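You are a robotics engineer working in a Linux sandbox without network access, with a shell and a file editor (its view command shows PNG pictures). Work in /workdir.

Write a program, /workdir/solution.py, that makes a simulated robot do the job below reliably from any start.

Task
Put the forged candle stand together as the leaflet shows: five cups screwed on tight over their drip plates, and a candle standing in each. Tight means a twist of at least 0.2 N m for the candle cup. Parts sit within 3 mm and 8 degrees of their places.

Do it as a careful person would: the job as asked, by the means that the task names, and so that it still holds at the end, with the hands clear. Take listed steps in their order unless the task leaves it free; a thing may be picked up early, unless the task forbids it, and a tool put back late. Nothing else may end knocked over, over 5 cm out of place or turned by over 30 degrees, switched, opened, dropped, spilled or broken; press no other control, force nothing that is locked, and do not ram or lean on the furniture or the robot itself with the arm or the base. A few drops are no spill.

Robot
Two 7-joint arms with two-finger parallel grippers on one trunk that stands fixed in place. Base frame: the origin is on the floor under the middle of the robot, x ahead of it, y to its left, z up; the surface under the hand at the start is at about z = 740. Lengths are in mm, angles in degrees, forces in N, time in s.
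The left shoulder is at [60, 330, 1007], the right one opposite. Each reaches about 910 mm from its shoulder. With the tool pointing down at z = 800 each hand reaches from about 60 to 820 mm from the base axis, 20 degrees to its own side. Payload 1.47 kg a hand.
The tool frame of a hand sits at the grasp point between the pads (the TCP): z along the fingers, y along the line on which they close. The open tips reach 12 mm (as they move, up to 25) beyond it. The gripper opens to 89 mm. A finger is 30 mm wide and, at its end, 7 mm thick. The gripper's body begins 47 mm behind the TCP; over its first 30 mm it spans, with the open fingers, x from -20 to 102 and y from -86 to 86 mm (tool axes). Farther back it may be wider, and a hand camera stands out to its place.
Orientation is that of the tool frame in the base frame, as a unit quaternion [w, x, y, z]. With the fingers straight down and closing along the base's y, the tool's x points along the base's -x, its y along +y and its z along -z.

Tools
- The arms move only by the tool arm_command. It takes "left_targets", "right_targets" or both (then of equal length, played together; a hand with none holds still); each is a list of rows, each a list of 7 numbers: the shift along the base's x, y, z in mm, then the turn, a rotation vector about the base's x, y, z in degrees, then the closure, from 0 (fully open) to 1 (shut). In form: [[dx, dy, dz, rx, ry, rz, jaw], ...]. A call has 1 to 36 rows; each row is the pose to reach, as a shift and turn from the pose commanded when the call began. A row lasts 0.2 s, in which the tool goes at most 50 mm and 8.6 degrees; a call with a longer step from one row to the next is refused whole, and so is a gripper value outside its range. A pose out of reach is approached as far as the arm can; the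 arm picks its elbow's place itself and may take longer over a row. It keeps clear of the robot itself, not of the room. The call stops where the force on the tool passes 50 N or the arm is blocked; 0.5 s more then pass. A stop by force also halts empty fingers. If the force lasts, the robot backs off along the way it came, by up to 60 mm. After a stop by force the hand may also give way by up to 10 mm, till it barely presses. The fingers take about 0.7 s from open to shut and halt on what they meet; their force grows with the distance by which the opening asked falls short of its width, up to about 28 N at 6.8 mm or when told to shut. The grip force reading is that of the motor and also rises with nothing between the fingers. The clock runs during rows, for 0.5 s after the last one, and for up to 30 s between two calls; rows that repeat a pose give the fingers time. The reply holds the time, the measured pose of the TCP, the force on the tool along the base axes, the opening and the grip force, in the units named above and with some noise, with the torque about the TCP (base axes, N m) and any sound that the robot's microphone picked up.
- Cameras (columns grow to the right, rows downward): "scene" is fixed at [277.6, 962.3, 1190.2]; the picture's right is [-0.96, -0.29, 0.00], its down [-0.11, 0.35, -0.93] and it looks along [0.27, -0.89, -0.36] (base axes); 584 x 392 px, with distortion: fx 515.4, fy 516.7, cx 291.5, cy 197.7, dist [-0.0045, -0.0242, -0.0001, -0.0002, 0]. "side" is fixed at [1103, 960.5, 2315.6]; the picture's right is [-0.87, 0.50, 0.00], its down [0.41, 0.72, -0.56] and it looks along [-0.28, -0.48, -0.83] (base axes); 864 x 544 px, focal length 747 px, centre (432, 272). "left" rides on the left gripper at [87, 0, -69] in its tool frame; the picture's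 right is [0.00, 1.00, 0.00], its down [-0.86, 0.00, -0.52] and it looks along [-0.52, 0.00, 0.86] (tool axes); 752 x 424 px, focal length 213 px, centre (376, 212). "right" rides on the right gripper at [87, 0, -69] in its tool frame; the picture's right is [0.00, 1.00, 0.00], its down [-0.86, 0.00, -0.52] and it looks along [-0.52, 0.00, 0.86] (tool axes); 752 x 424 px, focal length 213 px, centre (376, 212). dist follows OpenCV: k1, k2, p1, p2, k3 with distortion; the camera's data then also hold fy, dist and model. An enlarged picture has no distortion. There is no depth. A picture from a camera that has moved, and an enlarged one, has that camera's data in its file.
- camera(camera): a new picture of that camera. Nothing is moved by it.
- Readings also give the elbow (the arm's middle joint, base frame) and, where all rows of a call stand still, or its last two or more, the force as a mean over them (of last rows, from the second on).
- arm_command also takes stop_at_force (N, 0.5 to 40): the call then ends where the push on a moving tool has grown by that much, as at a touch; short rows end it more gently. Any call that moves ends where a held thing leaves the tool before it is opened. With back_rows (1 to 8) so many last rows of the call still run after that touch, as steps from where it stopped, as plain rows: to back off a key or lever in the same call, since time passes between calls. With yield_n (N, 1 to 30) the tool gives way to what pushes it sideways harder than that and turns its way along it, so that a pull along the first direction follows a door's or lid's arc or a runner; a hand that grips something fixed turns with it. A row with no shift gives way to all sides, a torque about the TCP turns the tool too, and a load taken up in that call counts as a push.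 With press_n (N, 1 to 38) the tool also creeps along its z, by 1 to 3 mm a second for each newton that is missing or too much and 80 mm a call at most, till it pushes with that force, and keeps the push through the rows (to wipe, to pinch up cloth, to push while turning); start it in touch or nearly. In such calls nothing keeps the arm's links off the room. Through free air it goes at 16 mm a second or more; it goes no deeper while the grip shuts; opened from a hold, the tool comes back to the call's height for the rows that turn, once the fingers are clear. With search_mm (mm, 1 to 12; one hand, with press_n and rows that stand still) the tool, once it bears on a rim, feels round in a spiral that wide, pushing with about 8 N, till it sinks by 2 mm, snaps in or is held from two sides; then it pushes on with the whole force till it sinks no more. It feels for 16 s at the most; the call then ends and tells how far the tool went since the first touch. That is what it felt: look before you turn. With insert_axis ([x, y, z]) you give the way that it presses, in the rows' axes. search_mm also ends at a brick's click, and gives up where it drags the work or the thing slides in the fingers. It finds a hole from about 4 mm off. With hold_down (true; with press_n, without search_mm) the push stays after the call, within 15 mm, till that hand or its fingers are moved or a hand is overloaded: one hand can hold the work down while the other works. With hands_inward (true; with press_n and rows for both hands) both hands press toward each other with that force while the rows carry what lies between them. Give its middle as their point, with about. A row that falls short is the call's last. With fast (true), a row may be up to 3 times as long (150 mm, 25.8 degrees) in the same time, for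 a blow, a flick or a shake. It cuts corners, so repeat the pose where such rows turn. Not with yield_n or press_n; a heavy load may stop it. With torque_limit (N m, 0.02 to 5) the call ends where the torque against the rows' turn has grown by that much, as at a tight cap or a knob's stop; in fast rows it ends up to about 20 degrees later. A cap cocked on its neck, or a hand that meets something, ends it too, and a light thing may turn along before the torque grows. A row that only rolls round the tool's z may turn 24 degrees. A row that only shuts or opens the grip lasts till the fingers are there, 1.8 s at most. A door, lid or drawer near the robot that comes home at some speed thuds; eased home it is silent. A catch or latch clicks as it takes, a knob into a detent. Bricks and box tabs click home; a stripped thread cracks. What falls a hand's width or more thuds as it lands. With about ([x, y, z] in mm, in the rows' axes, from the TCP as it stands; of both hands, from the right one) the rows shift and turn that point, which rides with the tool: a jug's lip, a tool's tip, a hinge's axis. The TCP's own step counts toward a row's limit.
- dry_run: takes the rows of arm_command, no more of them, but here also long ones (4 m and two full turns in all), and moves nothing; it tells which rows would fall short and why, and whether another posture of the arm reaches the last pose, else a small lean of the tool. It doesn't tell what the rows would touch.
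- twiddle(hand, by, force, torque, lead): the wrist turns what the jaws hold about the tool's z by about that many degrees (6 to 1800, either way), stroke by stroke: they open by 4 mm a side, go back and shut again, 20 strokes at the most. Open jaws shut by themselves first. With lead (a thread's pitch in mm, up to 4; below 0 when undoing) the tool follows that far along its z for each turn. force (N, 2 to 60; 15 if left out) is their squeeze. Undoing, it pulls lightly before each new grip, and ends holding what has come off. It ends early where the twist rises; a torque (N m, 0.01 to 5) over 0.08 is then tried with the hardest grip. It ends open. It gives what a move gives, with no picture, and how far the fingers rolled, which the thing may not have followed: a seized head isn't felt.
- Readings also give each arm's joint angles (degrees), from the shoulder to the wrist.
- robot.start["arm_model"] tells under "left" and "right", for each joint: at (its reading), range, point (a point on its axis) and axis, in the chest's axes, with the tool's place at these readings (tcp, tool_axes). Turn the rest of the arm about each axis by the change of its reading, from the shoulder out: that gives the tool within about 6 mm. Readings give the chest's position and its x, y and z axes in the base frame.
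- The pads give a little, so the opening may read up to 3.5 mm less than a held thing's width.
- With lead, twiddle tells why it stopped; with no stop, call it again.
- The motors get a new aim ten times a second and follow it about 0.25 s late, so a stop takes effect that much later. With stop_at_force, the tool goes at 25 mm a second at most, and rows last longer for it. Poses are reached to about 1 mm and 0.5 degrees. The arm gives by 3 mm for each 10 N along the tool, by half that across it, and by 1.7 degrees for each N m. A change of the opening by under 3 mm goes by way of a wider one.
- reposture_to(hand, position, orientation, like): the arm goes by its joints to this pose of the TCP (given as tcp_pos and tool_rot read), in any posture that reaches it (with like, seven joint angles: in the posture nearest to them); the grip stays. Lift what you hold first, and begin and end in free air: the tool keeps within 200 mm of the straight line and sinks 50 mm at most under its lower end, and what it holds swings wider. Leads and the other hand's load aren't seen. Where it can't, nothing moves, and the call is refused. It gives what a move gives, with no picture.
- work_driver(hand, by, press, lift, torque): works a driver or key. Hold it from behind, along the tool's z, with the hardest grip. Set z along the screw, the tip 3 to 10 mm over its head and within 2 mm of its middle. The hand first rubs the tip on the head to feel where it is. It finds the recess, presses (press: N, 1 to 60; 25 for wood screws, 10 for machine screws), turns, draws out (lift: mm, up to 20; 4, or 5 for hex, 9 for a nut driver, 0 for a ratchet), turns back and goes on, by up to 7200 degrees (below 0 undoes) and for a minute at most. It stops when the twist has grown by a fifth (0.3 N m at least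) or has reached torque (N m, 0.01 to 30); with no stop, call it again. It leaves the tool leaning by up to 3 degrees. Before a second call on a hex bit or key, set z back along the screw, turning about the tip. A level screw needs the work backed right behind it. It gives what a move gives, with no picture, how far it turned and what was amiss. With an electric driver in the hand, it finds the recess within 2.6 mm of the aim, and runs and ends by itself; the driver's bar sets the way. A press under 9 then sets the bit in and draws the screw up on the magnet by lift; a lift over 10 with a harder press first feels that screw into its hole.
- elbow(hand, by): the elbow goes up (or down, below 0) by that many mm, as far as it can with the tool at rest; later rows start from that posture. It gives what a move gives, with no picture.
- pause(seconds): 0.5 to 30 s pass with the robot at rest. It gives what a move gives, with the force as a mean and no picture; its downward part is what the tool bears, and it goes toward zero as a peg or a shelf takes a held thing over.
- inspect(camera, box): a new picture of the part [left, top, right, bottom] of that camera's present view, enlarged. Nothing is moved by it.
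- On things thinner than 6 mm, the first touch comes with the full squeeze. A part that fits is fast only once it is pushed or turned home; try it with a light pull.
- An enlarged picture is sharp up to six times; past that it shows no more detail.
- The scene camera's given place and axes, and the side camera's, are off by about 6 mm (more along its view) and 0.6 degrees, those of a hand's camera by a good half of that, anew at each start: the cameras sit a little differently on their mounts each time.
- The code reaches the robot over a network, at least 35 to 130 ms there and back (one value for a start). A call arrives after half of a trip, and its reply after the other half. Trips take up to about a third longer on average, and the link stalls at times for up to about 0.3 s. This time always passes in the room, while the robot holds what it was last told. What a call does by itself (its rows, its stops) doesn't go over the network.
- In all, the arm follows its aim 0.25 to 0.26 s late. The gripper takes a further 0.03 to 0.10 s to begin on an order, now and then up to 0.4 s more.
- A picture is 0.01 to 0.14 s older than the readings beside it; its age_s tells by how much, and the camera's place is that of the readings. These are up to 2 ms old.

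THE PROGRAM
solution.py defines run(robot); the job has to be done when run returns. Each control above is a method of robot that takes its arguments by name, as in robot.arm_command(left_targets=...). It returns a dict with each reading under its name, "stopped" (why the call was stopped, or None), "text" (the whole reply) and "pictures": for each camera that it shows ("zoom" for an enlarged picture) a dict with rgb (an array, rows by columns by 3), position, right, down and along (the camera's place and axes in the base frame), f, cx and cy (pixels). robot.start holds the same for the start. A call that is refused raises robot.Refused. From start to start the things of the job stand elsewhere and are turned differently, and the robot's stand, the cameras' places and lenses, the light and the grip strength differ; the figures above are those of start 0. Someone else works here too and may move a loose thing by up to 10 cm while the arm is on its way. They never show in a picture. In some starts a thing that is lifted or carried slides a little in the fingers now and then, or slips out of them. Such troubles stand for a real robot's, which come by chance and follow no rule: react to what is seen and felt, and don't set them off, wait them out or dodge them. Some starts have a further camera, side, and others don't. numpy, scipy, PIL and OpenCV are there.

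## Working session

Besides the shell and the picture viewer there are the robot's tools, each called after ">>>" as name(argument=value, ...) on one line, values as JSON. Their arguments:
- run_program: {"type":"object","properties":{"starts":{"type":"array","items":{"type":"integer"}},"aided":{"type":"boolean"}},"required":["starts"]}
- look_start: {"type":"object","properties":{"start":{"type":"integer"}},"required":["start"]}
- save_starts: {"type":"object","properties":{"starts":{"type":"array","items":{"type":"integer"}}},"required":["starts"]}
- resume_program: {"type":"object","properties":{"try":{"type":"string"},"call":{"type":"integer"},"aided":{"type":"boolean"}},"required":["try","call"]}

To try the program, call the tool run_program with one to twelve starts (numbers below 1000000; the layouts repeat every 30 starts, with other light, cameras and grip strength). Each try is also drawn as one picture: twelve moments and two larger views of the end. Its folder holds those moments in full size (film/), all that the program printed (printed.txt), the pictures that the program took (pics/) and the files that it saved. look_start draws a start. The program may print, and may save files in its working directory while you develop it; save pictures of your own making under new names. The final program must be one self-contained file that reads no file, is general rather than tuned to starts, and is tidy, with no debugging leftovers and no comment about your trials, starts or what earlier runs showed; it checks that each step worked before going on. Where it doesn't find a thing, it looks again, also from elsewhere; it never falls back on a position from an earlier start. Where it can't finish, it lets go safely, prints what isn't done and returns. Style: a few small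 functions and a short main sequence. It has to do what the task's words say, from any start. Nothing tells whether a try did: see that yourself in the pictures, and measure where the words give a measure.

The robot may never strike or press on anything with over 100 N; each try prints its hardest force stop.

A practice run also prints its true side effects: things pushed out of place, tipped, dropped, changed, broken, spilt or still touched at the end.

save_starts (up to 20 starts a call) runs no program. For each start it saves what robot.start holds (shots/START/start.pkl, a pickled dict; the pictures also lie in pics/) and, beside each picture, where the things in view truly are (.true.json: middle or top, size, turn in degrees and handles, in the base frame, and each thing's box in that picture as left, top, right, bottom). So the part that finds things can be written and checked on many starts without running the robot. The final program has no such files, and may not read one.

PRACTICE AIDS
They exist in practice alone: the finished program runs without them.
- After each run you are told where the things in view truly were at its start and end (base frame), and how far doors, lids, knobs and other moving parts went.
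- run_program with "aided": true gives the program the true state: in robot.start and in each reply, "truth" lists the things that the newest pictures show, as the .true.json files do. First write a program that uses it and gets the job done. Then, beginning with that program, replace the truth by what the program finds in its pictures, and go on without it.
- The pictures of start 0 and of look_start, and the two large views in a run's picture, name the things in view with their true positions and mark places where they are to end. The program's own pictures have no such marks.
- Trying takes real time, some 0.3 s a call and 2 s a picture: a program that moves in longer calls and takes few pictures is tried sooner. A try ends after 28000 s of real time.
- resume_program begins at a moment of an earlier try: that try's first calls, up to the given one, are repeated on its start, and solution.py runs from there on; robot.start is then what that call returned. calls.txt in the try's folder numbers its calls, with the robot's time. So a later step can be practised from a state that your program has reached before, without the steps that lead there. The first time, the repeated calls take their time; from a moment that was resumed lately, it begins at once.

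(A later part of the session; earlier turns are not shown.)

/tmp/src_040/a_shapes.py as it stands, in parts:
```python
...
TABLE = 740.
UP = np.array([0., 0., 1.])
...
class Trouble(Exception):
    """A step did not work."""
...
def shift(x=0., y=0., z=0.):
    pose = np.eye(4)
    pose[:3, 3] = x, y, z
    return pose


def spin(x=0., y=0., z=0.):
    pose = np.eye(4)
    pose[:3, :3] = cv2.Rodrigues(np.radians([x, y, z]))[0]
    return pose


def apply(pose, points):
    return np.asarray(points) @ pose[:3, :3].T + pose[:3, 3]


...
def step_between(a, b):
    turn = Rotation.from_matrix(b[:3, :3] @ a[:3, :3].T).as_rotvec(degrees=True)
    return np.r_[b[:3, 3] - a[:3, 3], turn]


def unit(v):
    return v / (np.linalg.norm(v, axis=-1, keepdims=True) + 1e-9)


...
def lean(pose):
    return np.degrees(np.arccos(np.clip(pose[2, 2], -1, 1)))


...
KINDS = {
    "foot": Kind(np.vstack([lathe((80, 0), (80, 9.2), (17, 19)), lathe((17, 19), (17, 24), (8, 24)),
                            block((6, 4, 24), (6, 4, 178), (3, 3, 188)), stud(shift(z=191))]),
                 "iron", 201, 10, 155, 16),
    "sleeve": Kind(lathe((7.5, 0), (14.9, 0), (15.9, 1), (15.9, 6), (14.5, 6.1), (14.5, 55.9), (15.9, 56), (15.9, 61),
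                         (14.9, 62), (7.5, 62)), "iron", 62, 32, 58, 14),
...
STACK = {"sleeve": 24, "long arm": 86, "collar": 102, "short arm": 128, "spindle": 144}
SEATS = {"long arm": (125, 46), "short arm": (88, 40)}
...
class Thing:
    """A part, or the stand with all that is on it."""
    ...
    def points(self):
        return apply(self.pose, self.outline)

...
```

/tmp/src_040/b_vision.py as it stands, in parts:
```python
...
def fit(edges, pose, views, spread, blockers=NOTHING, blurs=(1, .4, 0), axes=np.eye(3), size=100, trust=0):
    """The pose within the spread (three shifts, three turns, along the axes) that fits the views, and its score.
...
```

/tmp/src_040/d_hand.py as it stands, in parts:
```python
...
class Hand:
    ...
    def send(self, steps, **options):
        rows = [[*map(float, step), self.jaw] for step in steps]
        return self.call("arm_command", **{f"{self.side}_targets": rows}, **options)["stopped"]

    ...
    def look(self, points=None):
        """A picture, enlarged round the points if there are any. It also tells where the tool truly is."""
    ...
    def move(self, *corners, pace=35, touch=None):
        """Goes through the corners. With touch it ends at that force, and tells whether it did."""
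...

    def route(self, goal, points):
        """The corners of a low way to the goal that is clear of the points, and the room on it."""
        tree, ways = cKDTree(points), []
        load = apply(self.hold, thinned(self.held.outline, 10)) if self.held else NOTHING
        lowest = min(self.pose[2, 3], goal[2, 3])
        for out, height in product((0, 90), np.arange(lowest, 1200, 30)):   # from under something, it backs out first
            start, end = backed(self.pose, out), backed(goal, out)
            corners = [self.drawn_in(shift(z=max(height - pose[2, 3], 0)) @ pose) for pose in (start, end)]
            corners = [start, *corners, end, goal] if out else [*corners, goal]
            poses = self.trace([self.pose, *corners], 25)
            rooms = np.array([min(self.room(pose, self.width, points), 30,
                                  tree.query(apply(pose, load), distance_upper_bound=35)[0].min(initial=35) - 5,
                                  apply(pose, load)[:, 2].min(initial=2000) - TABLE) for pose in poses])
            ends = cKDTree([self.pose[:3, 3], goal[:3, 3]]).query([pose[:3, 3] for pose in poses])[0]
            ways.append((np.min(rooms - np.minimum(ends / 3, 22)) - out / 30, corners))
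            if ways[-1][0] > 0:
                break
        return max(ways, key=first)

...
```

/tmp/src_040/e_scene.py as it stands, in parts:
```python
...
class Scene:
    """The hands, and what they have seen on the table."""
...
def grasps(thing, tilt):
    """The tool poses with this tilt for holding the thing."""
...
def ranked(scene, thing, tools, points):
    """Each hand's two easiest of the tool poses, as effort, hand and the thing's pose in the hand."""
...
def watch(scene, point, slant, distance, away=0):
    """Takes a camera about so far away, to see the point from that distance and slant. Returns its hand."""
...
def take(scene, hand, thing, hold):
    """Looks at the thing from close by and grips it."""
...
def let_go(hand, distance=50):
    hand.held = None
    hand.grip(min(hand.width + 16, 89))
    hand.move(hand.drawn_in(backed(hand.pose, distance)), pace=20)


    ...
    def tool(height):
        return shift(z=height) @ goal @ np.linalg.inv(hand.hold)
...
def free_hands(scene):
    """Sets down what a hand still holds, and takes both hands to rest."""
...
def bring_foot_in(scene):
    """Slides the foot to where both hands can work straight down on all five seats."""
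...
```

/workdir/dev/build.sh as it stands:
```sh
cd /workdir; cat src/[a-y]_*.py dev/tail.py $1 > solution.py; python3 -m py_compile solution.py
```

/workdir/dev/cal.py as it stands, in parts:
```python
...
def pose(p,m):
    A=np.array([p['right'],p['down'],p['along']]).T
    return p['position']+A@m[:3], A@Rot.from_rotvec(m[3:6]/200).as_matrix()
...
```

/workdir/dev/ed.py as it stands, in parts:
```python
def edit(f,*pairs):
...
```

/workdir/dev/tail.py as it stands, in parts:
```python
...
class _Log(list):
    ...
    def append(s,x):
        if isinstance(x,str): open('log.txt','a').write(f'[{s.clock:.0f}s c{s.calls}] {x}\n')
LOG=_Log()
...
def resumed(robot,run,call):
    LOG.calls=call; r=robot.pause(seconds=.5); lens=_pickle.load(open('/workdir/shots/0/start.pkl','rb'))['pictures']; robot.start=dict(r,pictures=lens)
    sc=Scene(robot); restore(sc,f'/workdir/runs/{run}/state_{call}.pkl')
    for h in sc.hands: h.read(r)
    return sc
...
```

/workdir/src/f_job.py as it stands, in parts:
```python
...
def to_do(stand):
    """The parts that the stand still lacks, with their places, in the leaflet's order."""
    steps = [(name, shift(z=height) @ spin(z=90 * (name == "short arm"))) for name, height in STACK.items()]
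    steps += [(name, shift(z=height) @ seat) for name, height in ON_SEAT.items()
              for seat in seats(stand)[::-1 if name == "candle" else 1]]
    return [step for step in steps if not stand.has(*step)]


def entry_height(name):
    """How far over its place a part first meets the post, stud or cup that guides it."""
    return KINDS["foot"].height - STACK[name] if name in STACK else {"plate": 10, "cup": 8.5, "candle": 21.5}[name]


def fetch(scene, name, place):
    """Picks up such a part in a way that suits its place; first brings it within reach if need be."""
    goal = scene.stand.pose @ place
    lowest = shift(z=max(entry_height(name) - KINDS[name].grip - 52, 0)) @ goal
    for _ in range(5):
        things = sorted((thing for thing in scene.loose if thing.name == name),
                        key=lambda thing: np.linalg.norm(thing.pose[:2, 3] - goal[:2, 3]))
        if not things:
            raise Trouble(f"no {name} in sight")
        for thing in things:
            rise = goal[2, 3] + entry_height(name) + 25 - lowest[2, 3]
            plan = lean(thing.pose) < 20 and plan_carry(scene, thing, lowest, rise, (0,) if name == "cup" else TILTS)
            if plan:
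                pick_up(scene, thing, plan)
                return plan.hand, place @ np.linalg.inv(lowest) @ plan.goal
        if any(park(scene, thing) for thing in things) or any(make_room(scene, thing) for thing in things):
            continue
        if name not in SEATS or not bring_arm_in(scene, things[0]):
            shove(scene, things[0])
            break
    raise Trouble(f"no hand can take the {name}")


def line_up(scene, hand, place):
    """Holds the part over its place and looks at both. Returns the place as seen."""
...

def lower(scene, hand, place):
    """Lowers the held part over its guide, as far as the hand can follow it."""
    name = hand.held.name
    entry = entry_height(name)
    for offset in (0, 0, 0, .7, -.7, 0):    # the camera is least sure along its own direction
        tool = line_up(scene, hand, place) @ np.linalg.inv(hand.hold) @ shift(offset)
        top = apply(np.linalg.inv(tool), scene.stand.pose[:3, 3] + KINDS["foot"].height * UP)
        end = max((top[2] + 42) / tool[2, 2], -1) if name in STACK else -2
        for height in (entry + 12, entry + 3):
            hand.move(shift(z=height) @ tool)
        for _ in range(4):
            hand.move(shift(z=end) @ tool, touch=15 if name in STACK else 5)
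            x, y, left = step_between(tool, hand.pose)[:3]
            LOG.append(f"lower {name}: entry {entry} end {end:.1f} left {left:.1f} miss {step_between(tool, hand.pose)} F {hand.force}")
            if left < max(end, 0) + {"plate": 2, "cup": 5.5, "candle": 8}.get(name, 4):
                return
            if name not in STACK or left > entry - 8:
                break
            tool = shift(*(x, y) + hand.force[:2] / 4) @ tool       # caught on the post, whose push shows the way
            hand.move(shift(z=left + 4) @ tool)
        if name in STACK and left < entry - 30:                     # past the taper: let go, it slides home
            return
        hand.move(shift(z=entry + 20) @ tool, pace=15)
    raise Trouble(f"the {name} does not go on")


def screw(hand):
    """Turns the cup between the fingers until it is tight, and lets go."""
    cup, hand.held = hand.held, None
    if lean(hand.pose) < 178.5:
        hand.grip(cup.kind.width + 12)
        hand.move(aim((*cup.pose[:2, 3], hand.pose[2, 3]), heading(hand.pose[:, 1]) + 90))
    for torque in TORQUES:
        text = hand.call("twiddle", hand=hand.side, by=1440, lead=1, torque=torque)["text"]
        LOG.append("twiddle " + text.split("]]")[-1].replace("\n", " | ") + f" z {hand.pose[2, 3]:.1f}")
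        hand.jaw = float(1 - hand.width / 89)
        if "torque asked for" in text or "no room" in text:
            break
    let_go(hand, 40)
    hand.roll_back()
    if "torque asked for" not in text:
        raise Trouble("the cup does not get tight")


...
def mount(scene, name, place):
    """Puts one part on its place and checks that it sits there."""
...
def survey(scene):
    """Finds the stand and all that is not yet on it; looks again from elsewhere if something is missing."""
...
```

View /tmp/m.png

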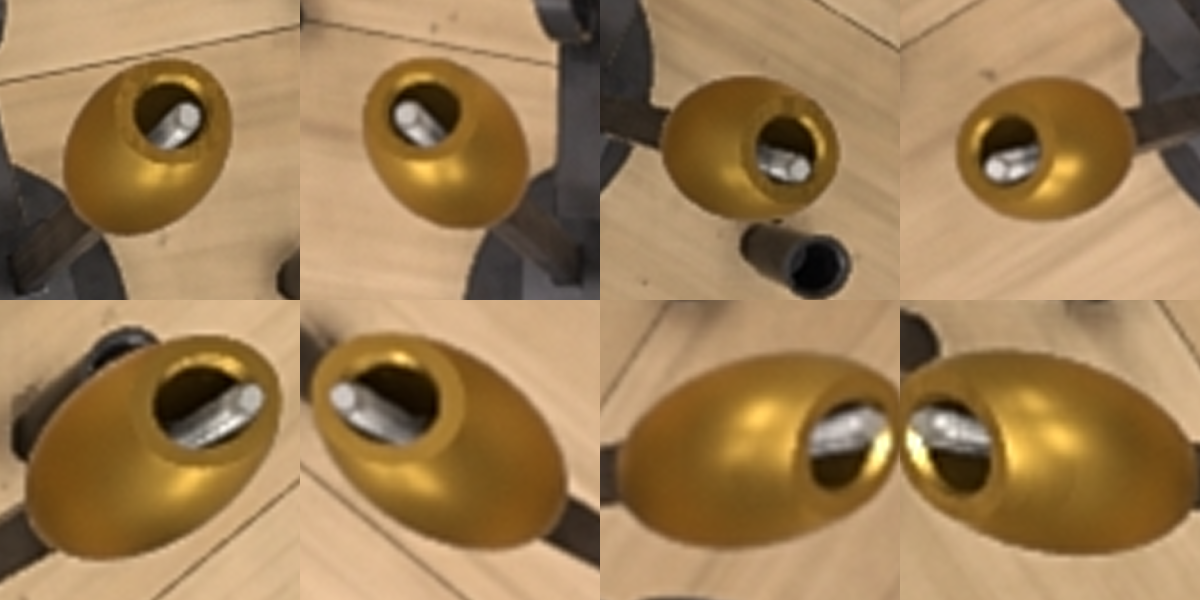

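```bash
cd /workdir && cat > dev/x_yield.py <<'E'

_lower=lower
_r=np.random.default_rng(_os.getpid())
def rows_down(hand,dz,pace,**o):
    n=int(abs(dz)/pace)+1
    return hand.send([(0,0,dz*k/n,0,0,0) for k in range(1,n+1)],**o)
def lower(scene,hand,place):
    name=hand.held.name; entry=entry_height(name)
    for method in ('B','C','D')*2:
        h0=hand.hold
        true=line_up(scene,hand,place)@np.linalg.inv(hand.hold)
        LOG.append(f'X   hold change {step_between(h0,hand.hold)}')
        a=_r.uniform(0,360); off=apply(spin(z=a),(2,0,0)); tool=shift(*off)@true
        top=apply(np.linalg.inv(tool),scene.stand.pose[:3,3]+KINDS['foot'].height*UP)
        end=max((top[2]+42)/tool[2,2],-1,entry-55)
        for height in (entry+12,entry+3,entry-12): hand.move(shift(z=height)@tool,touch=5*(height<entry))
        t0=LOG.clock; w0=hand.width; st=[]
        try:
            if method=='B': st.append(rows_down(hand,end-entry+12,2,yield_n=2,stop_at_force=12))
            if method=='C':
                st.append(rows_down(hand,-20,.7,yield_n=1,stop_at_force=12))
                LOG.append(f'X   mid {step_between(true,hand.pose)} F {hand.force}')
                if not st[-1]: st.append(rows_down(hand,end-step_between(true,hand.pose)[2],3,yield_n=2,stop_at_force=12))
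            if method=='D':
                st.append(rows_down(hand,-20,.7,yield_n=2,stop_at_force=12))
                LOG.append(f'X   mid {step_between(true,hand.pose)} F {hand.force}')
                if not st[-1]: st.append(rows_down(hand,end-step_between(true,hand.pose)[2],5,stop_at_force=12))
        except Trouble as t:
            LOG.append(f'X refused {t}'); raise SystemExit
        m=step_between(true,hand.pose)
        LOG.append(f'X {name} {method} off {off[:2]} short {m[2]-end:.1f} at {m} F {hand.force} dw {hand.width-w0:.1f} t {LOG.clock-t0:.0f} {[s and s[:60] for s in st]}')
        hand.lag=np.zeros(6)
        rows_down(hand,entry+20-m[2],10)
    return _lower(scene,hand,place)
def experiment(robot):
    scene=Scene(robot)
    for k in range(3):
        try:
            free_hands(scene); survey(scene)
            if not scene.stand.parts: bring_foot_in(scene)
            while len(scene.stand.parts)<5: mount(scene,*to_do(scene.stand)[0])
            break
        except Trouble as t:
            LOG.append(f'X TROUBLE {t}'); scene.upset=True
        except SystemExit: break
E
sh dev/build.sh dev/x_yield.py
```

```text
(no output)
```

>>> run_program(starts=[64,67])

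```text
start 64: the program ran to its end; ended at 743 s after 368 calls; force stops 0; side effects: none; picture: runs/042_start64/film.png
truly, at the start (base frame, mm): candle stand foot middle [653.0, 112.0, 840.0], turned -164.0 degrees; twisted sleeve middle [646.0, 412.0, 771.0], turned 76.0 degrees; long scrolled arm middle [765.0, 380.0, 768.0], turned -89.0 degrees; brass collar middle [395.0, 363.0, 753.0], turned -76.0 degrees; short scrolled arm middle [706.0, 438.0, 765.0], turned -89.0 degrees; bright spindle middle [821.0, 253.0, 763.0], turned -65.0 degrees; drip plate middle [687.0, -80.0, 760.0], turned -100.0 degrees; candle middle [545.0, 507.0, 791.0], turned -91.0 degrees; drip plate middle [671.0, -169.0, 760.0], turned -100.0 degrees; candle middle [544.0, 451.0, 791.0], turned -91.0 degrees; drip plate middle [655.0, -257.0, 760.0], turned -100.0 degrees; candle middle [543.0, 395.0, 791.0], turned -91.0 degrees; drip plate middle [758.0, -139.0, 760.0], turned -100.0 degrees; candle middle [542.0, 339.0, 791.0], turned -91.0 degrees; drip plate middle [741.0, -228.0, 760.0], turned -100.0 degrees; candle middle [541.0, 283.0, 791.0], turned -91.0 degrees
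truly, at the end (base frame, mm): candle stand foot middle [421.0, -19.0, 840.0], turned -164.0 degrees; twisted sleeve middle [421.0, -19.0, 795.0], turned 3.0 degrees; long scrolled arm middle [421.0, -19.0, 854.0], turned -164.0 degrees; brass collar middle [420.0, -19.0, 855.0], turned -128.0 degrees; short scrolled arm middle [422.0, -19.0, 893.0], turned 106.0 degrees; bright spindle middle [421.0, -19.0, 907.0], turned -88.0 degrees; drip plate middle [687.0, -80.0, 760.0], turned -100.0 degrees; candle middle [545.0, 507.0, 791.0], turned -91.0 degrees; drip plate middle [671.0, -169.0, 760.0], turned -100.0 degrees; candle middle [544.0, 451.0, 791.0], turned -91.0 degrees; drip plate middle [655.0, -257.0, 760.0], turned -100.0 degrees; candle middle [543.0, 395.0, 791.0], turned -91.0 degrees; drip plate middle [758.0, -139.0, 760.0], turned -100.0 degrees; candle middle [542.0, 339.0, 791.0], turned -91.0 degrees; drip plate middle [741.0, -228.0, 760.0], turned -100.0 degrees; candle middle [541.0, 283.0, 791.0], turned -91.0 degrees

start 67: the program ran to its end; ended at 781 s after 394 calls; force stops 0; side effects: none; picture: runs/042_start67/film.png
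truly, at the start (base frame, mm): candle stand foot middle [586.0, 27.0, 840.0], turned 167.0 degrees; twisted sleeve middle [744.0, 49.0, 771.0], turned 78.0 degrees; long scrolled arm middle [826.0, 263.0, 768.0], turned 91.0 degrees; brass collar middle [610.0, 189.0, 753.0], turned -153.0 degrees; short scrolled arm middle [659.0, 374.0, 765.0], turned 119.0 degrees; bright spindle middle [593.0, 504.0, 763.0], turned 27.0 degrees; drip plate middle [548.0, -146.0, 760.0], turned -89.0 degrees; candle middle [396.0, 357.0, 791.0], turned -79.0 degrees; drip plate middle [550.0, -236.0, 760.0], turned -89.0 degrees; candle middle [407.0, 302.0, 791.0], turned -79.0 degrees; drip plate middle [552.0, -326.0, 760.0], turned -89.0 degrees; candle middle [418.0, 247.0, 791.0], turned -79.0 degrees; drip plate middle [629.0, -189.0, 760.0], turned -89.0 degrees; candle middle [429.0, 192.0, 791.0], turned -79.0 degrees; drip plate middle [631.0, -279.0, 760.0], turned -89.0 degrees; candle middle [440.0, 137.0, 791.0], turned -79.0 degrees
truly, at the end (base frame, mm): candle stand foot middle [424.0, -22.0, 840.0], turned 166.0 degrees; twisted sleeve middle [424.0, -22.0, 795.0], turned 45.0 degrees; long scrolled arm middle [424.0, -22.0, 854.0], turned 166.0 degrees; brass collar middle [424.0, -22.0, 855.0], turned -178.0 degrees; short scrolled arm middle [424.0, -22.0, 893.0], turned 76.0 degrees; bright spindle middle [424.0, -22.0, 907.0], turned -45.0 degrees; drip plate middle [548.0, -146.0, 760.0], turned -89.0 degrees; candle middle [396.0, 357.0, 791.0], turned -79.0 degrees; drip plate middle [550.0, -236.0, 760.0], turned -89.0 degrees; candle middle [407.0, 302.0, 791.0], turned -79.0 degrees; drip plate middle [552.0, -326.0, 760.0], turned -89.0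 degrees; candle middle [418.0, 247.0, 791.0], turned -79.0 degrees; drip plate middle [629.0, -189.0, 760.0], turned -89.0 degrees; candle middle [429.0, 192.0, 791.0], turned -79.0 degrees; drip plate middle [631.0, -279.0, 760.0], turned -89.0 degrees; candle middle [440.0, 137.0, 791.0], turned -79.0 degrees
```

```bash
cd /workdir; for s in 64 67; do grep -h "\] X [a-z]" runs/042_start$s/log.txt | sed -E 's/^\[[^]]*\] X //; s/ +/ /g; s/stopped in row ([0-9]+) \([a-z]+ hand\): /r\1 /g; s/the force on the tool changed[^'"'"']*/F/g; s/None/-/g' | cut -c1-140; done; grep -h NOTE runs/042_start64/log.txt | sed -E 's/^\[[^]]*\] //' | cut -c1-200 | sort | uniq -c | sort -rn | head -3
```

```text
sleeve B off [-0.7 -1.9] short -0.8 at [ 0.5 -1.7 121.2 0. 0.1 -0. ] F [-0.8 -0.2 -1.6] dw 0.0 t 5 [-]
sleeve C off [0.7 1.9] short -0.7 at [ 0.5 0.1 121.3 -0.2 0. 0.2] F [ 0.6 0.1 -2.9] dw 0.0 t 9 [-, -]
sleeve D off [-0.5 -1.9] short -0.0 at [ -0.2 -1.7 122. 0.2 -0.1 -0.1] F [ 1.1 2.1 -1.4] dw 0.0 t 8 [-, -]
sleeve B off [-1.8 -0.8] short 1.8 at [ -1. -1.2 123.8 0. -0.2 0.3] F [ 2.6 -0.6 0.9] dw 0.0 t 5 [-]
sleeve C off [1.7 1. ] short 0.1 at [ 1.2 -0.1 122.1 -0.2 0.5 0.2] F [ 0. -0.3 -2.4] dw 0.0 t 9 [-, -]
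sleeve D off [ 1.8 -0.9] short 1.1 at [ 0.8 -0.5 123.1 -0.1 -0.1 -0.4] F [-0.3 -0.6 -3.1] dw 0.0 t 8 [-, -]
long arm B off [0. 2.] short 9.1 at [-0.3 -0.7 69.1 -0. 0.2 0. ] F [-2.4 -2.6 -1.5] dw 0.0 t 5 [-]
long arm C off [-1.7 1.1] short -0.3 at [-0.5 -1.2 59.7 0.2 -0.1 -0. ] F [-0.3 -0.7 -3.7] dw 0.0 t 9 [-, -]
long arm D off [ 0.6 -1.9] short -0.2 at [ 0.2 -1.2 59.8 -0.2 -0.1 -0. ] F [ 1. 3.5 -1.8] dw 0.0 t 8 [-, -]
long arm B off [1.6 1.2] short 1.5 at [ 0.5 -0.2 61.5 -0.2 -0. -0.1] F [-2.5 -3.3 -1.1] dw 0.0 t 5 [-]
long arm C off [ 0.9 -1.8] short -0.5 at [ 0.2 -1.2 59.5 -0.1 -0. 0.2] F [-1.2 0.2 -1.9] dw 0.0 t 8 [-, -]
long arm D off [ 1.7 -1. ] short 0.0 at [ 0.3 -1.3 60. 0.2 -0. -0. ] F [-0.2 0. -3. ] dw 0.0 t 8 [-, -]
collar B off [ 2. -0.1] short 0.5 at [ 0.7 0.6 44.5 -0.4 -0.1 -0.2] F [-0.8 -0.1 -2. ] dw 0.0 t 5 [-]
collar C off [2. 0.2] short -0.4 at [ 0.6 0.3 43.6 0. -0.1 -0.1] F [-0.4 -0.4 -1.4] dw 0.0 t 8 [-, -]
collar D off [-1.9 0.6] short 0.2 at [-1.2 0.2 44.2 -0.2 0. 0.2] F [ 1.6 3.2 -0.6] dw 0.0 t 8 [-, -]
collar B off [-0.7 -1.9] short -1.0 at [-0.4 -0.1 43. -0. 0. 0. ] F [ 0.9 0.5 -2.6] dw 0.0 t 5 [-]
collar C off [-1.9 0.5] short -0.8 at [-0.7 -0. 43.2 0.3 0. -0.1] F [ 0.4 -0.3 -0.4] dw 0.0 t 8 [-, -]
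collar D off [ 1.9 -0.5] short -0.7 at [ 1.4 0.3 43.3 -0.3 0.2 0. ] F [ 0.6 -0.1 -1.7] dw -0.4 t 8 [-, -]
short arm B off [1.2 1.6] short 12.5 at [ 0.8 -1.7 30.5 -0.1 -0.1 -0.2] F [-1.6 -1.5 -0.7] dw 0.0 t 5 [-]
short arm C off [1.8 0.9] short 0.4 at [ 1.7 -3.2 18.4 -0.4 0.1 0.4] F [ 2.2 -2.4 -2.1] dw 0.0 t 10 [-, -]
short arm D off [1.9 0.7] short 53.1 at [ 2.6 -0.7 71.1 -0.5 -0.2 -0.4] F [ 1.2 -2.9 -4.8] dw 0.0 t 2 ['r10 F']
short arm B off [-0.2 2. ] short 57.6 at [-0.4 0.9 75.6 0.1 0. 0.1] F [-1.1 0.3 -0.7] dw 0.0 t 2 ['r5 F']
short arm C off [ 1.3 -1.5] short -0.4 at [ 1. -3.3 17.6 -0. -0.2 0.1] F [ 0.8 -1.2 -3.1] dw 0.0 t 9 [-, -]
short arm D off [1.2 1.6] short -1.8 at [ 1.5 -2.3 16.2 -0.3 0. 0.1] F [-1.7 -2.1 -0.5] dw 0.0 t 9 [-, -]
spindle B off [1.4 1.4] short -0.9 at [ 0.5 -0.2 1.1 0.2 -0. 0.1] F [-0.5 -0.4 0. ] dw 0.0 t 5 [-]
spindle C off [-2. -0.3] short 1.0 at [-0.1 -0.3 3. -0.1 -0.3 -0. ] F [ 1.9 -0.9 0.8] dw 0.0 t 9 [-, -]
spindle D off [ 1.9 -0.6] short 1.0 at [ 1.8 -0.1 3. -0.2 0.2 -0.1] F [-2.6 -1.2 0.7] dw 0.0 t 8 [-, -]
spindle B off [ 1.8 -0.9] short 0.1 at [ 2.1 -0.5 2.1 -0.1 -0.3 0.1] F [ 0. -0.8 -1. ] dw 0.0 t 5 [-]
spindle C off [ 0.1 -2. ] short 0.5 at [ 0.9 -1.8 2.5 -0.1 -0.2 -0.2] F [ 0.3 -0.9 -1.1] dw 0.0 t 8 [-, -]
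spindle D off [-1.9 0.7] short 4.1 at [-0.9 1.3 6.1 -0.1 0. -0.2] F [1. 0. 4.7] dw -1.5 t 8 [-, -]
sleeve B off [ 0.5 -1.9] short 0.5 at [ 0.3 -0.5 122.5 0.1 0.1 -0. ] F [ 0.3 -0.5 -2.9] dw 0.0 t 5 [-]
sleeve C off [1.4 1.4] short -0.5 at [ 0.8 1.2 121.5 -0.3 0. -0.2] F [ 0.7 0.1 -2. ] dw 0.0 t 9 [-, -]
sleeve D off [1. 1.7] short -0.7 at [ 1.1 1.1 121.3 -0.1 -0. 0.1] F [ 0. -0.6 -2. ] dw 0.0 t 8 [-, -]
sleeve B off [-0.7 1.9] short 0.0 at [ -0.1 0.3 122. 0. -0.1 0. ] F [-0.6 0.3 -2.1] dw 0.0 t 5 [-]
sleeve C off [0.9 1.8] short -0.4 at [ 0.8 1.5 121.6 -0.1 -0.1 0.2] F [ 1.1 -1.1 -2.2] dw 0.0 t 9 [-, -]
sleeve D off [1.8 0.8] short -0.2 at [ 1.1 1.1 121.8 -0.2 -0. -0.1] F [-1.5 -2.6 -0.6] dw 0.0 t 8 [-, -]
long arm B off [ 1.1 -1.7] short 33.1 at [ 1.2 -1.1 93.1 0.3 0.2 0.1] F [-0.5 -0.1 -4.1] dw 0.0 t 2 ['r9 F']
long arm C off [ 0.1 -2. ] short 0.3 at [ 0.2 -0. 60.3 0.2 0.2 -0.1] F [ 0.7 4.7 -0.9] dw 0.0 t 9 [-, -]
long arm D off [-0.4 -2. ] short -0.3 at [-0.1 0.3 59.7 -0.3 -0.2 0.1] F [-1.5 0.1 -2.6] dw 0.0 t 8 [-, -]
long arm B off [1.4 1.4] short 0.9 at [ 0.1 0.5 60.9 0.1 0.2 -0.5] F [-1.3 -0.7 -2.5] dw 0.0 t 5 [-]
long arm C off [0.3 2. ] short -0.1 at [ 0.2 0.6 59.9 -0.4 0.1 0.2] F [ 0.1 -0.5 -4. ] dw 0.0 t 8 [-, -]
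long arm D off [0.4 2. ] short -0.5 at [-0. 1. 59.5 -0.3 0.2 -0.3] F [-1.1 -2.6 -1.9] dw 0.0 t 8 [-, -]
collar B off [-1.6 -1.2] short -0.7 at [-1.5 -0.2 43.3 0.2 0.1 0.2] F [ 0.4 0.3 -1.7] dw 0.0 t 5 [-]
collar C off [1.8 0.9] short -0.9 at [-0.4 1.4 43.1 0.2 -0.1 0.2] F [-0.1 0.1 -2.6] dw 0.0 t 9 [-, -]
collar D off [-1.1 -1.7] short 0.0 at [-1.7 0. 44. -0.2 0. -0. ] F [ 2.1 -0.7 -0.5] dw 0.0 t 8 [-, -]
collar B off [0.2 2. ] short -0.5 at [ 0.4 1.7 43.5 -0.2 -0.2 0.1] F [ 0.3 0.3 -1.5] dw 0.0 t 5 [-]
collar C off [-0. -2.] short 0.7 at [-1.3 -0.4 44.7 0.1 -0.1 -0.2] F [ 0.1 -0.7 -1.8] dw 0.0 t 8 [-, -]
collar D off [0.3 2. ] short 0.5 at [ 0.3 1.7 44.5 0.1 -0. -0.2] F [-1.9 -0.6 -0.1] dw 0.0 t 8 [-, -]
short arm B off [-1.8 0.9] short 0.1 at [-0.6 -0.3 18.1 -0.2 0. 0.1] F [ 0.5 -1.2 -2.1] dw 0.0 t 5 [-]
short arm C off [ 1.6 -1.2] short -0.1 at [ 0.4 -1.8 17.9 0.1 0.1 -0.2] F [-0.5 -0.5 -3.9] dw 0.0 t 8 [-, -]
short arm D off [-1.7 -1.1] short -1.2 at [-0.4 -2.3 16.8 0. -0.2 -0.1] F [ 0.8 0. -2.7] dw 0.0 t 8 [-, -]
short arm B off [-2. 0.] short -0.6 at [-0. -1.3 17.4 -0.1 0.1 0.2] F [ 0.6 -1. -2.8] dw 0.0 t 5 [-]
short arm C off [ 0.7 -1.9] short -0.1 at [ 0.1 -2.2 17.9 0.4 0.2 -0.4] F [-0.4 0.4 -3.2] dw 0.0 t 8 [-, -]
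short arm D off [-0.5 -1.9] short 0.2 at [ 0. -2.3 18.2 -0.3 -0.1 0.2] F [ 0. -0.3 -2.8] dw 0.0 t 8 [-, -]
spindle B off [-0. -2.] short -1.0 at [ 0.1 -1.6 1. -0.1 0.2 -0. ] F [ 0.5 -0.2 -0.4] dw -0.5 t 5 [-]
spindle C off [ 1.7 -1. ] short -0.6 at [ 0.6 -0.7 1.4 0.3 0. 0. ] F [-1.9 1.8 -1.4] dw 0.0 t 8 [-, -]
spindle D off [-0.8 1.8] short 0.6 at [ 0.4 0.7 2.6 -0.6 -0.2 -0.1] F [-0.3 -1.2 -1. ] dw 0.0 t 8 [-, -]
spindle B off [-1.3 1.6] short 0.3 at [-0.9 0.2 2.3 -0.1 -0.2 0.2] F [ 0.7 0.1 -0.9] dw 0.0 t 5 [-]
spindle C off [ 0.6 -1.9] short 0.9 at [ 1.1 -1. 2.9 0.6 0.4 0.1] F [-1.9 2.9 1.6] dw 0.0 t 8 [-, -]
spindle D off [ 1.9 -0.5] short 0.6 at [ 1.3 -0.2 2.6 0.2 0.2 -0.2] F [-3.4 2.1 1. ] dw 0.0 t 8 [-, -]
```

```bash
cd /workdir && python3 - <<'E'
import sys
sys.path.insert(0,'dev')
from ed import edit
edit('src/d_hand.py',
("    def route(self, goal, points):",'''    def ease(self, height, pace):
        """Goes straight up or down to the height, giving way to the sides; tells whether it got there."""
        for _ in range(4):
            way = np.clip(height - self.pose[2, 3], -36 * pace, 36 * pace)
            count = int(np.ceil(abs(way) / pace - .01))
            if abs(way) < 2.5 or self.send(np.outer(np.arange(1, count + 1) / count, (0, 0, way, 0, 0, 0)),
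                                           yield_n=1 + (pace > 1), stop_at_force=12):
                break
        return abs(height - self.pose[2, 3]) < 4

    def route(self, goal, points):'''))
edit('src/f_job.py',
(("def lower(scene, hand, place):","def screw(hand):"),'''def thread(scene, hand):
    """Eases the held part down the post, as far as the hand can follow it; tells whether it got there."""
    thing, stand = hand.held, scene.stand
    over_base = hand.pose[2, 3] - apply(thing.pose, (0, 0, thing.kind.height / 2))[2] + thing.kind.height / 2 + TABLE
    top = apply(np.linalg.inv(hand.pose), stand.pose[:3, 3] + stand.kind.height * UP)
    end = max(hand.pose[2, 3] + (top[2] + 42) / hand.pose[2, 2], over_base + STACK[thing.name] - 1)
    for _ in range(3):                      # slowly over the taper, so that the post has time to centre it
        start = hand.pose
        done = hand.ease(min(over_base + 165, hand.pose[2, 3]), .7) and hand.ease(end, 3)
        LOG.append(f"thread {thing.name}: {done} base {hand.pose[2, 3] - over_base:.1f} end {end - over_base:.1f} aside {step_between(start, hand.pose)[:3] * (1, 1, 0) @ start[:3, :3]} F {hand.force}")
        if done:
            return True
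        hand.ease(hand.pose[2, 3] + 6, .7)
    hand.ease(over_base + stand.kind.height + 20, 3)
    return False


def lower(scene, hand, place):
    """Lowers the held part over its guide."""
    name = hand.held.name
    entry = entry_height(name)
    for offset in (0, 0, 0, .7, -.7, 0):    # the camera is least sure along its own direction
        tool = line_up(scene, hand, place) @ np.linalg.inv(hand.hold) @ shift(offset)
        for height in (entry + 12, entry + 3):
            hand.move(shift(z=height) @ tool)
        if name in STACK:
            if thread(scene, hand):
                return
            continue
        hand.move(shift(z=-2) @ tool, touch=5)
        LOG.append(f"lower {name}: entry {entry} end -2.0 left {hand.pose[2, 3] - tool[2, 3]:.1f} miss {step_between(tool, hand.pose)} F {hand.force}")
        if hand.pose[2, 3] - tool[2, 3] < {"plate": 2, "cup": 5.5, "candle": 8}[name]:
            return
        hand.move(shift(z=entry + 20) @ tool, pace=15)
    raise Trouble(f"the {name} does not go on")


'''))
E
cat > dev/x_stuck.py <<'E'

def experiment(robot):
    scene=resumed(robot,'041_start86',171); LOG.calls=194
    scene.loose=[t for t in scene.loose if t.name!='collar']
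    name,place=to_do(scene.stand)[0]; stand=scene.stand
    thing=Thing(name,stand.pose@shift(z=170-STACK[name])@place,True)
    views=[watch(scene,thing.points().mean(0),40,170,away).look(thing.points()) for away in (0,150)]
    for vs in ([views[0]],[views[1]],views):
        pose,score=fit(thing.edges,thing.pose,vs,(5,5,20,20,20,0),blurs=(5,3,1,0))
        LOG.append(f'X {score:.2f} {pose[:3,3]} {pose[:3,2]*100} lean {lean(pose):.1f}')
E
sh dev/build.sh dev/x_stuck.py
```

```text
(no output)
```

>>> resume_program(try="041_start86", call=194)

```text
start 86: the program ran to its end; ended at 504 s after 5 calls; force stops 0; side effects: none; picture: runs/043_start86/film.png
truly, at the start (base frame, mm): candle stand foot middle [723.0, 71.0, 840.0], turned -175.0 degrees; twisted sleeve middle [631.0, -111.0, 771.0], turned 122.0 degrees; long scrolled arm middle [932.0, 311.0, 768.0], turned 131.0 degrees; brass collar middle [591.0, 14.0, 753.0], turned 85.0 degrees; short scrolled arm middle [727.0, 299.0, 765.0], turned -101.0 degrees; bright spindle middle [420.0, 363.0, 763.0], turned -74.0 degrees; drip plate middle [726.0, -180.0, 760.0], turned -93.0 degrees; candle middle [592.0, 475.0, 791.0], turned -88.0 degrees; drip plate middle [721.0, -270.0, 760.0], turned -93.0 degrees; candle middle [594.0, 419.0, 791.0], turned -88.0 degrees; drip plate middle [716.0, -360.0, 760.0], turned -93.0 degrees; candle middle [596.0, 363.0, 791.0], turned -88.0 degrees; drip plate middle [803.0, -230.0, 760.0], turned -93.0 degrees; candle middle [599.0, 308.0, 791.0], turned -88.0 degrees; drip plate middle [798.0, -319.0, 760.0], turned -93.0 degrees; candle middle [601.0, 252.0, 791.0], turned -88.0 degrees
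truly, at the end (base frame, mm): candle stand foot middle [438.0, 0.0, 840.0], turned -173.0 degrees; twisted sleeve middle [438.0, 0.0, 795.0], turned 145.0 degrees; long scrolled arm middle [439.0, 0.0, 854.0], turned -173.0 degrees; brass collar middle [440.0, 0.0, 922.0], turned 81.0 degrees; short scrolled arm middle [727.0, 299.0, 765.0], turned -101.0 degrees; bright spindle middle [420.0, 363.0, 763.0], turned -74.0 degrees; drip plate middle [726.0, -180.0, 760.0], turned -93.0 degrees; candle middle [592.0, 475.0, 791.0], turned -88.0 degrees; drip plate middle [721.0, -270.0, 760.0], turned -93.0 degrees; candle middle [594.0, 419.0, 791.0], turned -88.0 degrees; drip plate middle [716.0, -360.0, 760.0], turned -93.0 degrees; candle middle [596.0, 363.0, 791.0], turned -88.0 degrees; drip plate middle [803.0, -230.0, 760.0], turned -93.0 degrees; candle middle [599.0, 308.0, 791.0], turned -88.0 degrees; drip plate middle [798.0, -319.0, 760.0], turned -93.0 degrees; candle middle [601.0, 252.0, 791.0], turned -88.0 degrees
```

```bash
cd /workdir; cat runs/043_start86/log.txt | cut -c1-200; python3 - <<'E'
import cv2,numpy as np
d='/workdir/runs/043_start86/'
ims=[cv2.resize(cv2.imread(d+f'fits/{n:03d}.jpg'),(564,318)) for n in (0,1)]
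cv2.imwrite('/tmp/m.png',np.hstack(ims))
E
```

```text
[504s c198]   fit#0 experiment 1.01 at [437.3  -2.1 907.7] moved [-1.8 -1.6 -2.3 -2.8  8.9 -0. ]
[504s c198] X 1.01 [437.3  -2.1 907.7] [15.5  4.8 98.7] lean 9.4
[504s c198]   fit#1 experiment 1.16 at [438.7   0.3 907.9] moved [-0.5  0.8 -2.1 -2.5  8.7  0. ]
[504s c198] X 1.16 [438.7   0.3 907.9] [15.1  4.3 98.8] lean 9.0
[504s c198] X 0.89 [438.7  -0.9 909.4] [14.4  4.1 98.9] lean 8.6
[504s c198] end cpu 7 rss 138
```

View /tmp/m.png

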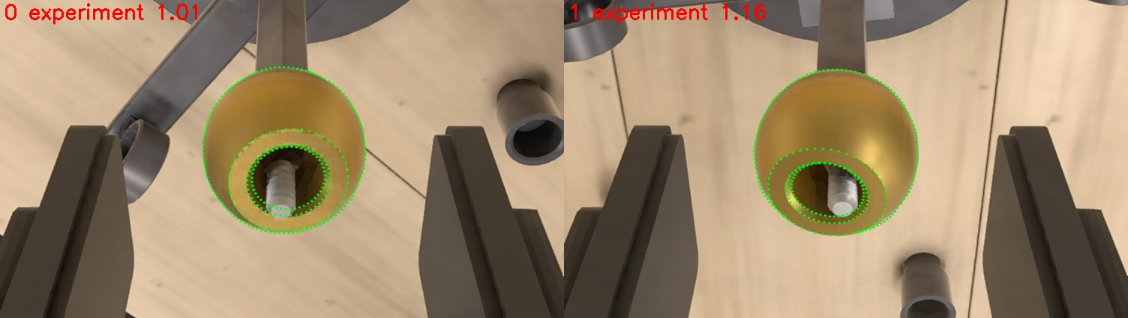

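```bash
cd /workdir && python3 - <<'E'
import sys
sys.path.insert(0,'dev')
from ed import edit
edit('src/f_job.py',
(("def thread(scene, hand):","def lower(scene, hand, place):"),""),
("def fetch(scene, name, place):",'''def level(hand, height):
    """The z of the TCP at which the held part has its lower end so high over the table."""
    half = hand.held.kind.height / 2
    return hand.pose[2, 3] + TABLE + height + half - apply(hand.held.pose, half * UP)[2]


def draw_off(hand):
    """Draws the held part up off the post, and lets go if it sticks."""
    if not (hand.ease(level(hand, 190), .7) and hand.ease(level(hand, 220), 3)):
        let_go(hand)
        raise Trouble("a part sticks on the post")


def thread(scene, hand):
    """Eases the held part down the post, as far as the hand can follow it; tells whether it got there."""
    top = apply(np.linalg.inv(hand.pose), scene.stand.pose[:3, 3] + scene.stand.kind.height * UP)
    end = max(hand.pose[2, 3] + (top[2] + 42) / hand.pose[2, 2], level(hand, STACK[hand.held.name] - 1))
    for _ in range(3):                      # slowly over the taper, so that the post has time to centre the part
        start = hand.pose; LOG.append(None)
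        done = hand.ease(min(level(hand, 165), hand.pose[2, 3]), .7) and hand.ease(end, 3)
        LOG.append(f"thread {hand.held.name}: {done} base {hand.pose[2, 3] - level(hand, 0):.1f} end {end - level(hand, 0):.1f} aside {step_between(start, hand.pose)[:3] * (1, 1, 0) @ start[:3, :3]} F {hand.force}")
        if done:
            return True
        hand.ease(hand.pose[2, 3] + 6, .7)
    return False


def unstick(scene, name, place):
    """Looks for such a part high on the post, where it may have cocked; rights it and takes it off."""
    part, stand = Thing(name, scene.stand.pose @ shift(z=170 - STACK[name]) @ place, True), scene.stand
    upright, view = part.pose, watch(scene, part.points().mean(0), 40, 170).look(part.points())
    part.pose, score = fit(part.edges, upright, [view], (5, 5, 22, 20, 20, 30 * (name in SEATS)), blurs=(5, 3, 1, 0))
    if score < .45:
        raise Trouble(f"no {name} in sight")
    righted = Thing(name, shift(z=(part.pose - upright)[2, 3]) @ upright)
    tools = [tool for tilt in (0, 25) for tool in grasps(righted, tilt)         # a round one: pads across its tilt
             if name in SEATS or abs(tool[:2, 1] @ unit(part.pose[:2, 2])) > .95]
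    _, hand, hold = min(ranked(scene, righted, tools, scene.fixed), key=first)
    scene.loose.append(part)
    take(scene, hand, part, hold)
    scene.loose.remove(part)
    hand.move(shift(z=(part.pose - upright)[2, 3]) @ upright @ np.linalg.inv(hand.hold), touch=20)
    draw_off(hand)
    return hand, place


def fetch(scene, name, place):'''),
("""        if not things:
            raise Trouble(f"no {name} in sight")
""","""        if not things and name in STACK:
            return unstick(scene, name, place)
        if not things:
            raise Trouble(f"no {name} in sight")
"""),
("""            if thread(scene, hand):
                return
            continue
""","""            if thread(scene, hand):
                return
            draw_off(hand)
            continue
"""),
("    part, stand = Thing(name, scene.stand.pose @ shift(z=170 - STACK[name]) @ place, True), scene.stand\n","    part = Thing(name, scene.stand.pose @ shift(z=170 - STACK[name]) @ place, True)\n"))
E
cat > dev/x_stuck.py <<'E'

def experiment(robot):
    scene=resumed(robot,'041_start86',171); LOG.calls=194
    scene.loose=[t for t in scene.loose if t.name!='collar']
    for k in range(3): mount(scene,*to_do(scene.stand)[0])
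E
sh dev/build.sh dev/x_stuck.py
```

```text
(no output)
```

>>> resume_program(try="041_start86", call=194)

```text
start 86: the program ran to its end; ended at 629 s after 63 calls; force stops 0; side effects: none; picture: runs/044_start86/film.png
truly, at the start (base frame, mm): candle stand foot middle [723.0, 71.0, 840.0], turned -175.0 degrees; twisted sleeve middle [631.0, -111.0, 771.0], turned 122.0 degrees; long scrolled arm middle [932.0, 311.0, 768.0], turned 131.0 degrees; brass collar middle [591.0, 14.0, 753.0], turned 85.0 degrees; short scrolled arm middle [727.0, 299.0, 765.0], turned -101.0 degrees; bright spindle middle [420.0, 363.0, 763.0], turned -74.0 degrees; drip plate middle [726.0, -180.0, 760.0], turned -93.0 degrees; candle middle [592.0, 475.0, 791.0], turned -88.0 degrees; drip plate middle [721.0, -270.0, 760.0], turned -93.0 degrees; candle middle [594.0, 419.0, 791.0], turned -88.0 degrees; drip plate middle [716.0, -360.0, 760.0], turned -93.0 degrees; candle middle [596.0, 363.0, 791.0], turned -88.0 degrees; drip plate middle [803.0, -230.0, 760.0], turned -93.0 degrees; candle middle [599.0, 308.0, 791.0], turned -88.0 degrees; drip plate middle [798.0, -319.0, 760.0], turned -93.0 degrees; candle middle [601.0, 252.0, 791.0], turned -88.0 degrees
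truly, at the end (base frame, mm): candle stand foot middle [438.0, 0.0, 840.0], turned -173.0 degrees; twisted sleeve middle [438.0, 0.0, 795.0], turned 145.0 degrees; long scrolled arm middle [439.0, 0.0, 854.0], turned -173.0 degrees; brass collar middle [439.0, 0.0, 855.0], turned 91.0 degrees; short scrolled arm middle [439.0, 0.0, 893.0], turned 96.0 degrees; bright spindle middle [438.0, 1.0, 907.0], turned -112.0 degrees; drip plate middle [726.0, -180.0, 760.0], turned -93.0 degrees; candle middle [592.0, 475.0, 791.0], turned -88.0 degrees; drip plate middle [721.0, -270.0, 760.0], turned -93.0 degrees; candle middle [594.0, 419.0, 791.0], turned -88.0 degrees; drip plate middle [716.0, -360.0, 760.0], turned -93.0 degrees; candle middle [596.0, 363.0, 791.0], turned -88.0 degrees; drip plate middle [803.0, -230.0, 760.0], turned -93.0 degrees; candle middle [599.0, 308.0, 791.0], turned -88.0 degrees; drip plate middle [798.0, -319.0, 760.0], turned -93.0 degrees; candle middle [601.0, 252.0, 791.0], turned -88.0 degrees
```

```bash
cd /workdir; cut -c1-190 runs/044_start86/log.txt | head -40; sed 's/q=\[[^]]*\]//' runs/044_start86/moves.txt | sed -n 5,12p | cut -c1-210
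```

```text
[494s c194] mount collar cpu 1
[496s c196]   fit#0 unstick 0.95 at [437.3  -2.2 907.5] moved [-1.9 -1.7 -2.5 -2.8  8.8 -0. ]
[496s c196] take collar right [441.4  -0.8 934.4] yaw 90 tilt 9
[500s c199]   fit#1 sight 0.97 at [437.4  -2.3 907.8] moved [ 0.2 -0.1  0.3 -0.4 -0.  -3.5]
[518s c207]   fit#2 check_hold 0.97 at [438.5  -1.8 970.2] moved [-0.3 -0.2  1.6  0.   0.2 -0.1]
[518s c207]   fit#3 line_up 0.71 at [438.7  -0.8 740. ] moved [-0.5 -0.4  0.   0.   0.   0. ]
[536s c212] thread collar: True base 132.7 end 133.4 aside [-0.1  0.4 -0. ] F [ 0.5 -0.8 -1.6]
[541s c216]   fit#4 confirm 1.06 at [438.4  -2.5 839.9] moved [-0.8 -2.  -2.1  0.   0.   0. ]
[541s c216] confirm collar: score 1.06 off [-0.8 -2.  -2.1  0.   0.   0. ]
[541s c216] mount short arm cpu 6
[541s c216] take short arm left [726.6 300.3 767.1] yaw 79 tilt 0
[554s c221]   fit#5 sight 0.80 at [726.5 299.7 740. ] moved [-0.  -0.6  0.   0.   0.  -0.2]
[566s c228]   fit#6 check_hold 0.61 at [440.4  -3.1 965.4] moved [ 0.8 -2.2 -3.2 -2.3 -0.4 -0. ]
[566s c228]   fit#7 line_up 0.75 at [438.9   0.  740. ] moved [-0.2  0.5  0.   0.   0.   0. ]
[584s c234] thread short arm: True base 131.0 end 128.6 aside [ 3.7 -0.8 -0.2] F [-2.7  2.4  8.4]
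[590s c238]   fit#8 confirm 0.69 at [439.2   2.4 865.4] moved [-0.   2.9 -2.6  1.8 -0.6 -0.1]
[590s c238] confirm short arm: score 0.69 off [-0.   2.9 -2.6  1.8 -0.6 -0.1]
[590s c238] mount spindle cpu 12
[590s c238] take spindle left [420.  363.8 794.8] yaw 0 tilt 0
[597s c241]   fit#9 sight 0.82 at [420.  363.4 740. ] moved [-0.  -0.4  0.   0.   0.   0. ]
[607s c247]   fit#10 check_hold 0.90 at [437.8   1.3 968.6] moved [-0.9  1.2 -0.1 -0.1  0.  -0.1]
[607s c247]   fit#11 line_up 0.64 at [438.8   0.3 740. ] moved [-0.4  0.8  0.   0.   0.   0. ]
[624s c252] thread spindle: True base 144.5 end 143.0 aside [ 0.4 -0.4 -0. ] F [2.5 0.4 1.7]
[629s c256]   fit#12 confirm 0.89 at [439.3   0.4 885.3] moved [0.1 0.9 1.3 0.  0.  0. ]
[629s c256] confirm spindle: score 0.89 off [0.1 0.9 1.3 0.  0.  0. ]
[629s c256] end cpu 17 rss 149
[504s c201] right n=2 [ -6.2  -1.3 -39.7  -0.   -0.   -0.    0.4] -> [441.9, -0.7, 933.5] w=54.4 F=[0.6, -0.3, -0.1] T=[-0.02, 0.02, -0.04]  
[505s c202] right n=1 [0. 0. 0. 0. 0. 0. 1.] -> [441.6, -0.8, 933.5] w=34.2 F=[-0.2, -0.7, 1.2] T=[0.01, -0.01, 0.01]  
[507s c203] right n=2 [-2.3  0.8  0.7  3.  -8.9  3.4  1. ] -> [438.2, -0.1, 934.5] w=32.6 F=[-1.9, -1.8, -0.7] T=[-0.06, 0.03, -0.01]  
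[514s c204] right n=33 [ 0.   0.  22.7  0.   0.   0.   1. ] -> [436.8, -1.5, 956.4] w=32.6 F=[0.3, -0.1, -1.7] T=[0.0, 0.02, 0.06]  
[517s c205] right n=11 [ 0.   0.  30.8  0.   0.   0.   1. ] -> [436.5, -1.6, 987.3] w=32.6 F=[0.1, -0.6, -1.8] T=[0.0, 0.01, 0.0]  
[518s c206] right n=1 [ 2.   1.4  9.4 -2.   1.5  0.2  1. ] -> [438.4, -0.7, 995.8] w=32.6 F=[0.5, 0.1, -0.6] T=[0.01, 0.0, 0.0]  
[520s c208] right n=1 [ -0.3   0.3 -18.1   0.1  -0.1  -0.1   1. ] -> [438.2, -1.3, 978.6] w=32.6 F=[1.0, 0.0, -1.8] T=[-0.01, 0.02, -0.03]  
[521s c209] right n=1 [ 0.1  0.5 -9.   0.1 -0.  -0.1  1. ] -> [437.8, -0.1, 969.6] w=32.6 F=[-0.1, -0.4, -1.4] T=[0.0, -0.03, 0.03]  
```

```bash
cd /workdir && python3 - <<'E'
import cv2,numpy as np
d='/workdir/runs/044_start86/'
ims=[cv2.resize(cv2.imread(d+f'fits/{n:03d}.jpg'),None,fx=1,fy=1) for n in (5,6,8)]
print([i.shape for i in ims])
ims=[cv2.resize(i,(752,424)) for i in ims]
ims.append(cv2.resize(cv2.imread('/workdir/runs/041_start84/fits/021.jpg'),(752,424)))
cv2.imwrite('/tmp/m.png',np.vstack([np.hstack(ims[:2]),np.hstack(ims[2:])]))
E
```

```text
[(424, 752, 3), (424, 752, 3), (424, 752, 3)]
```

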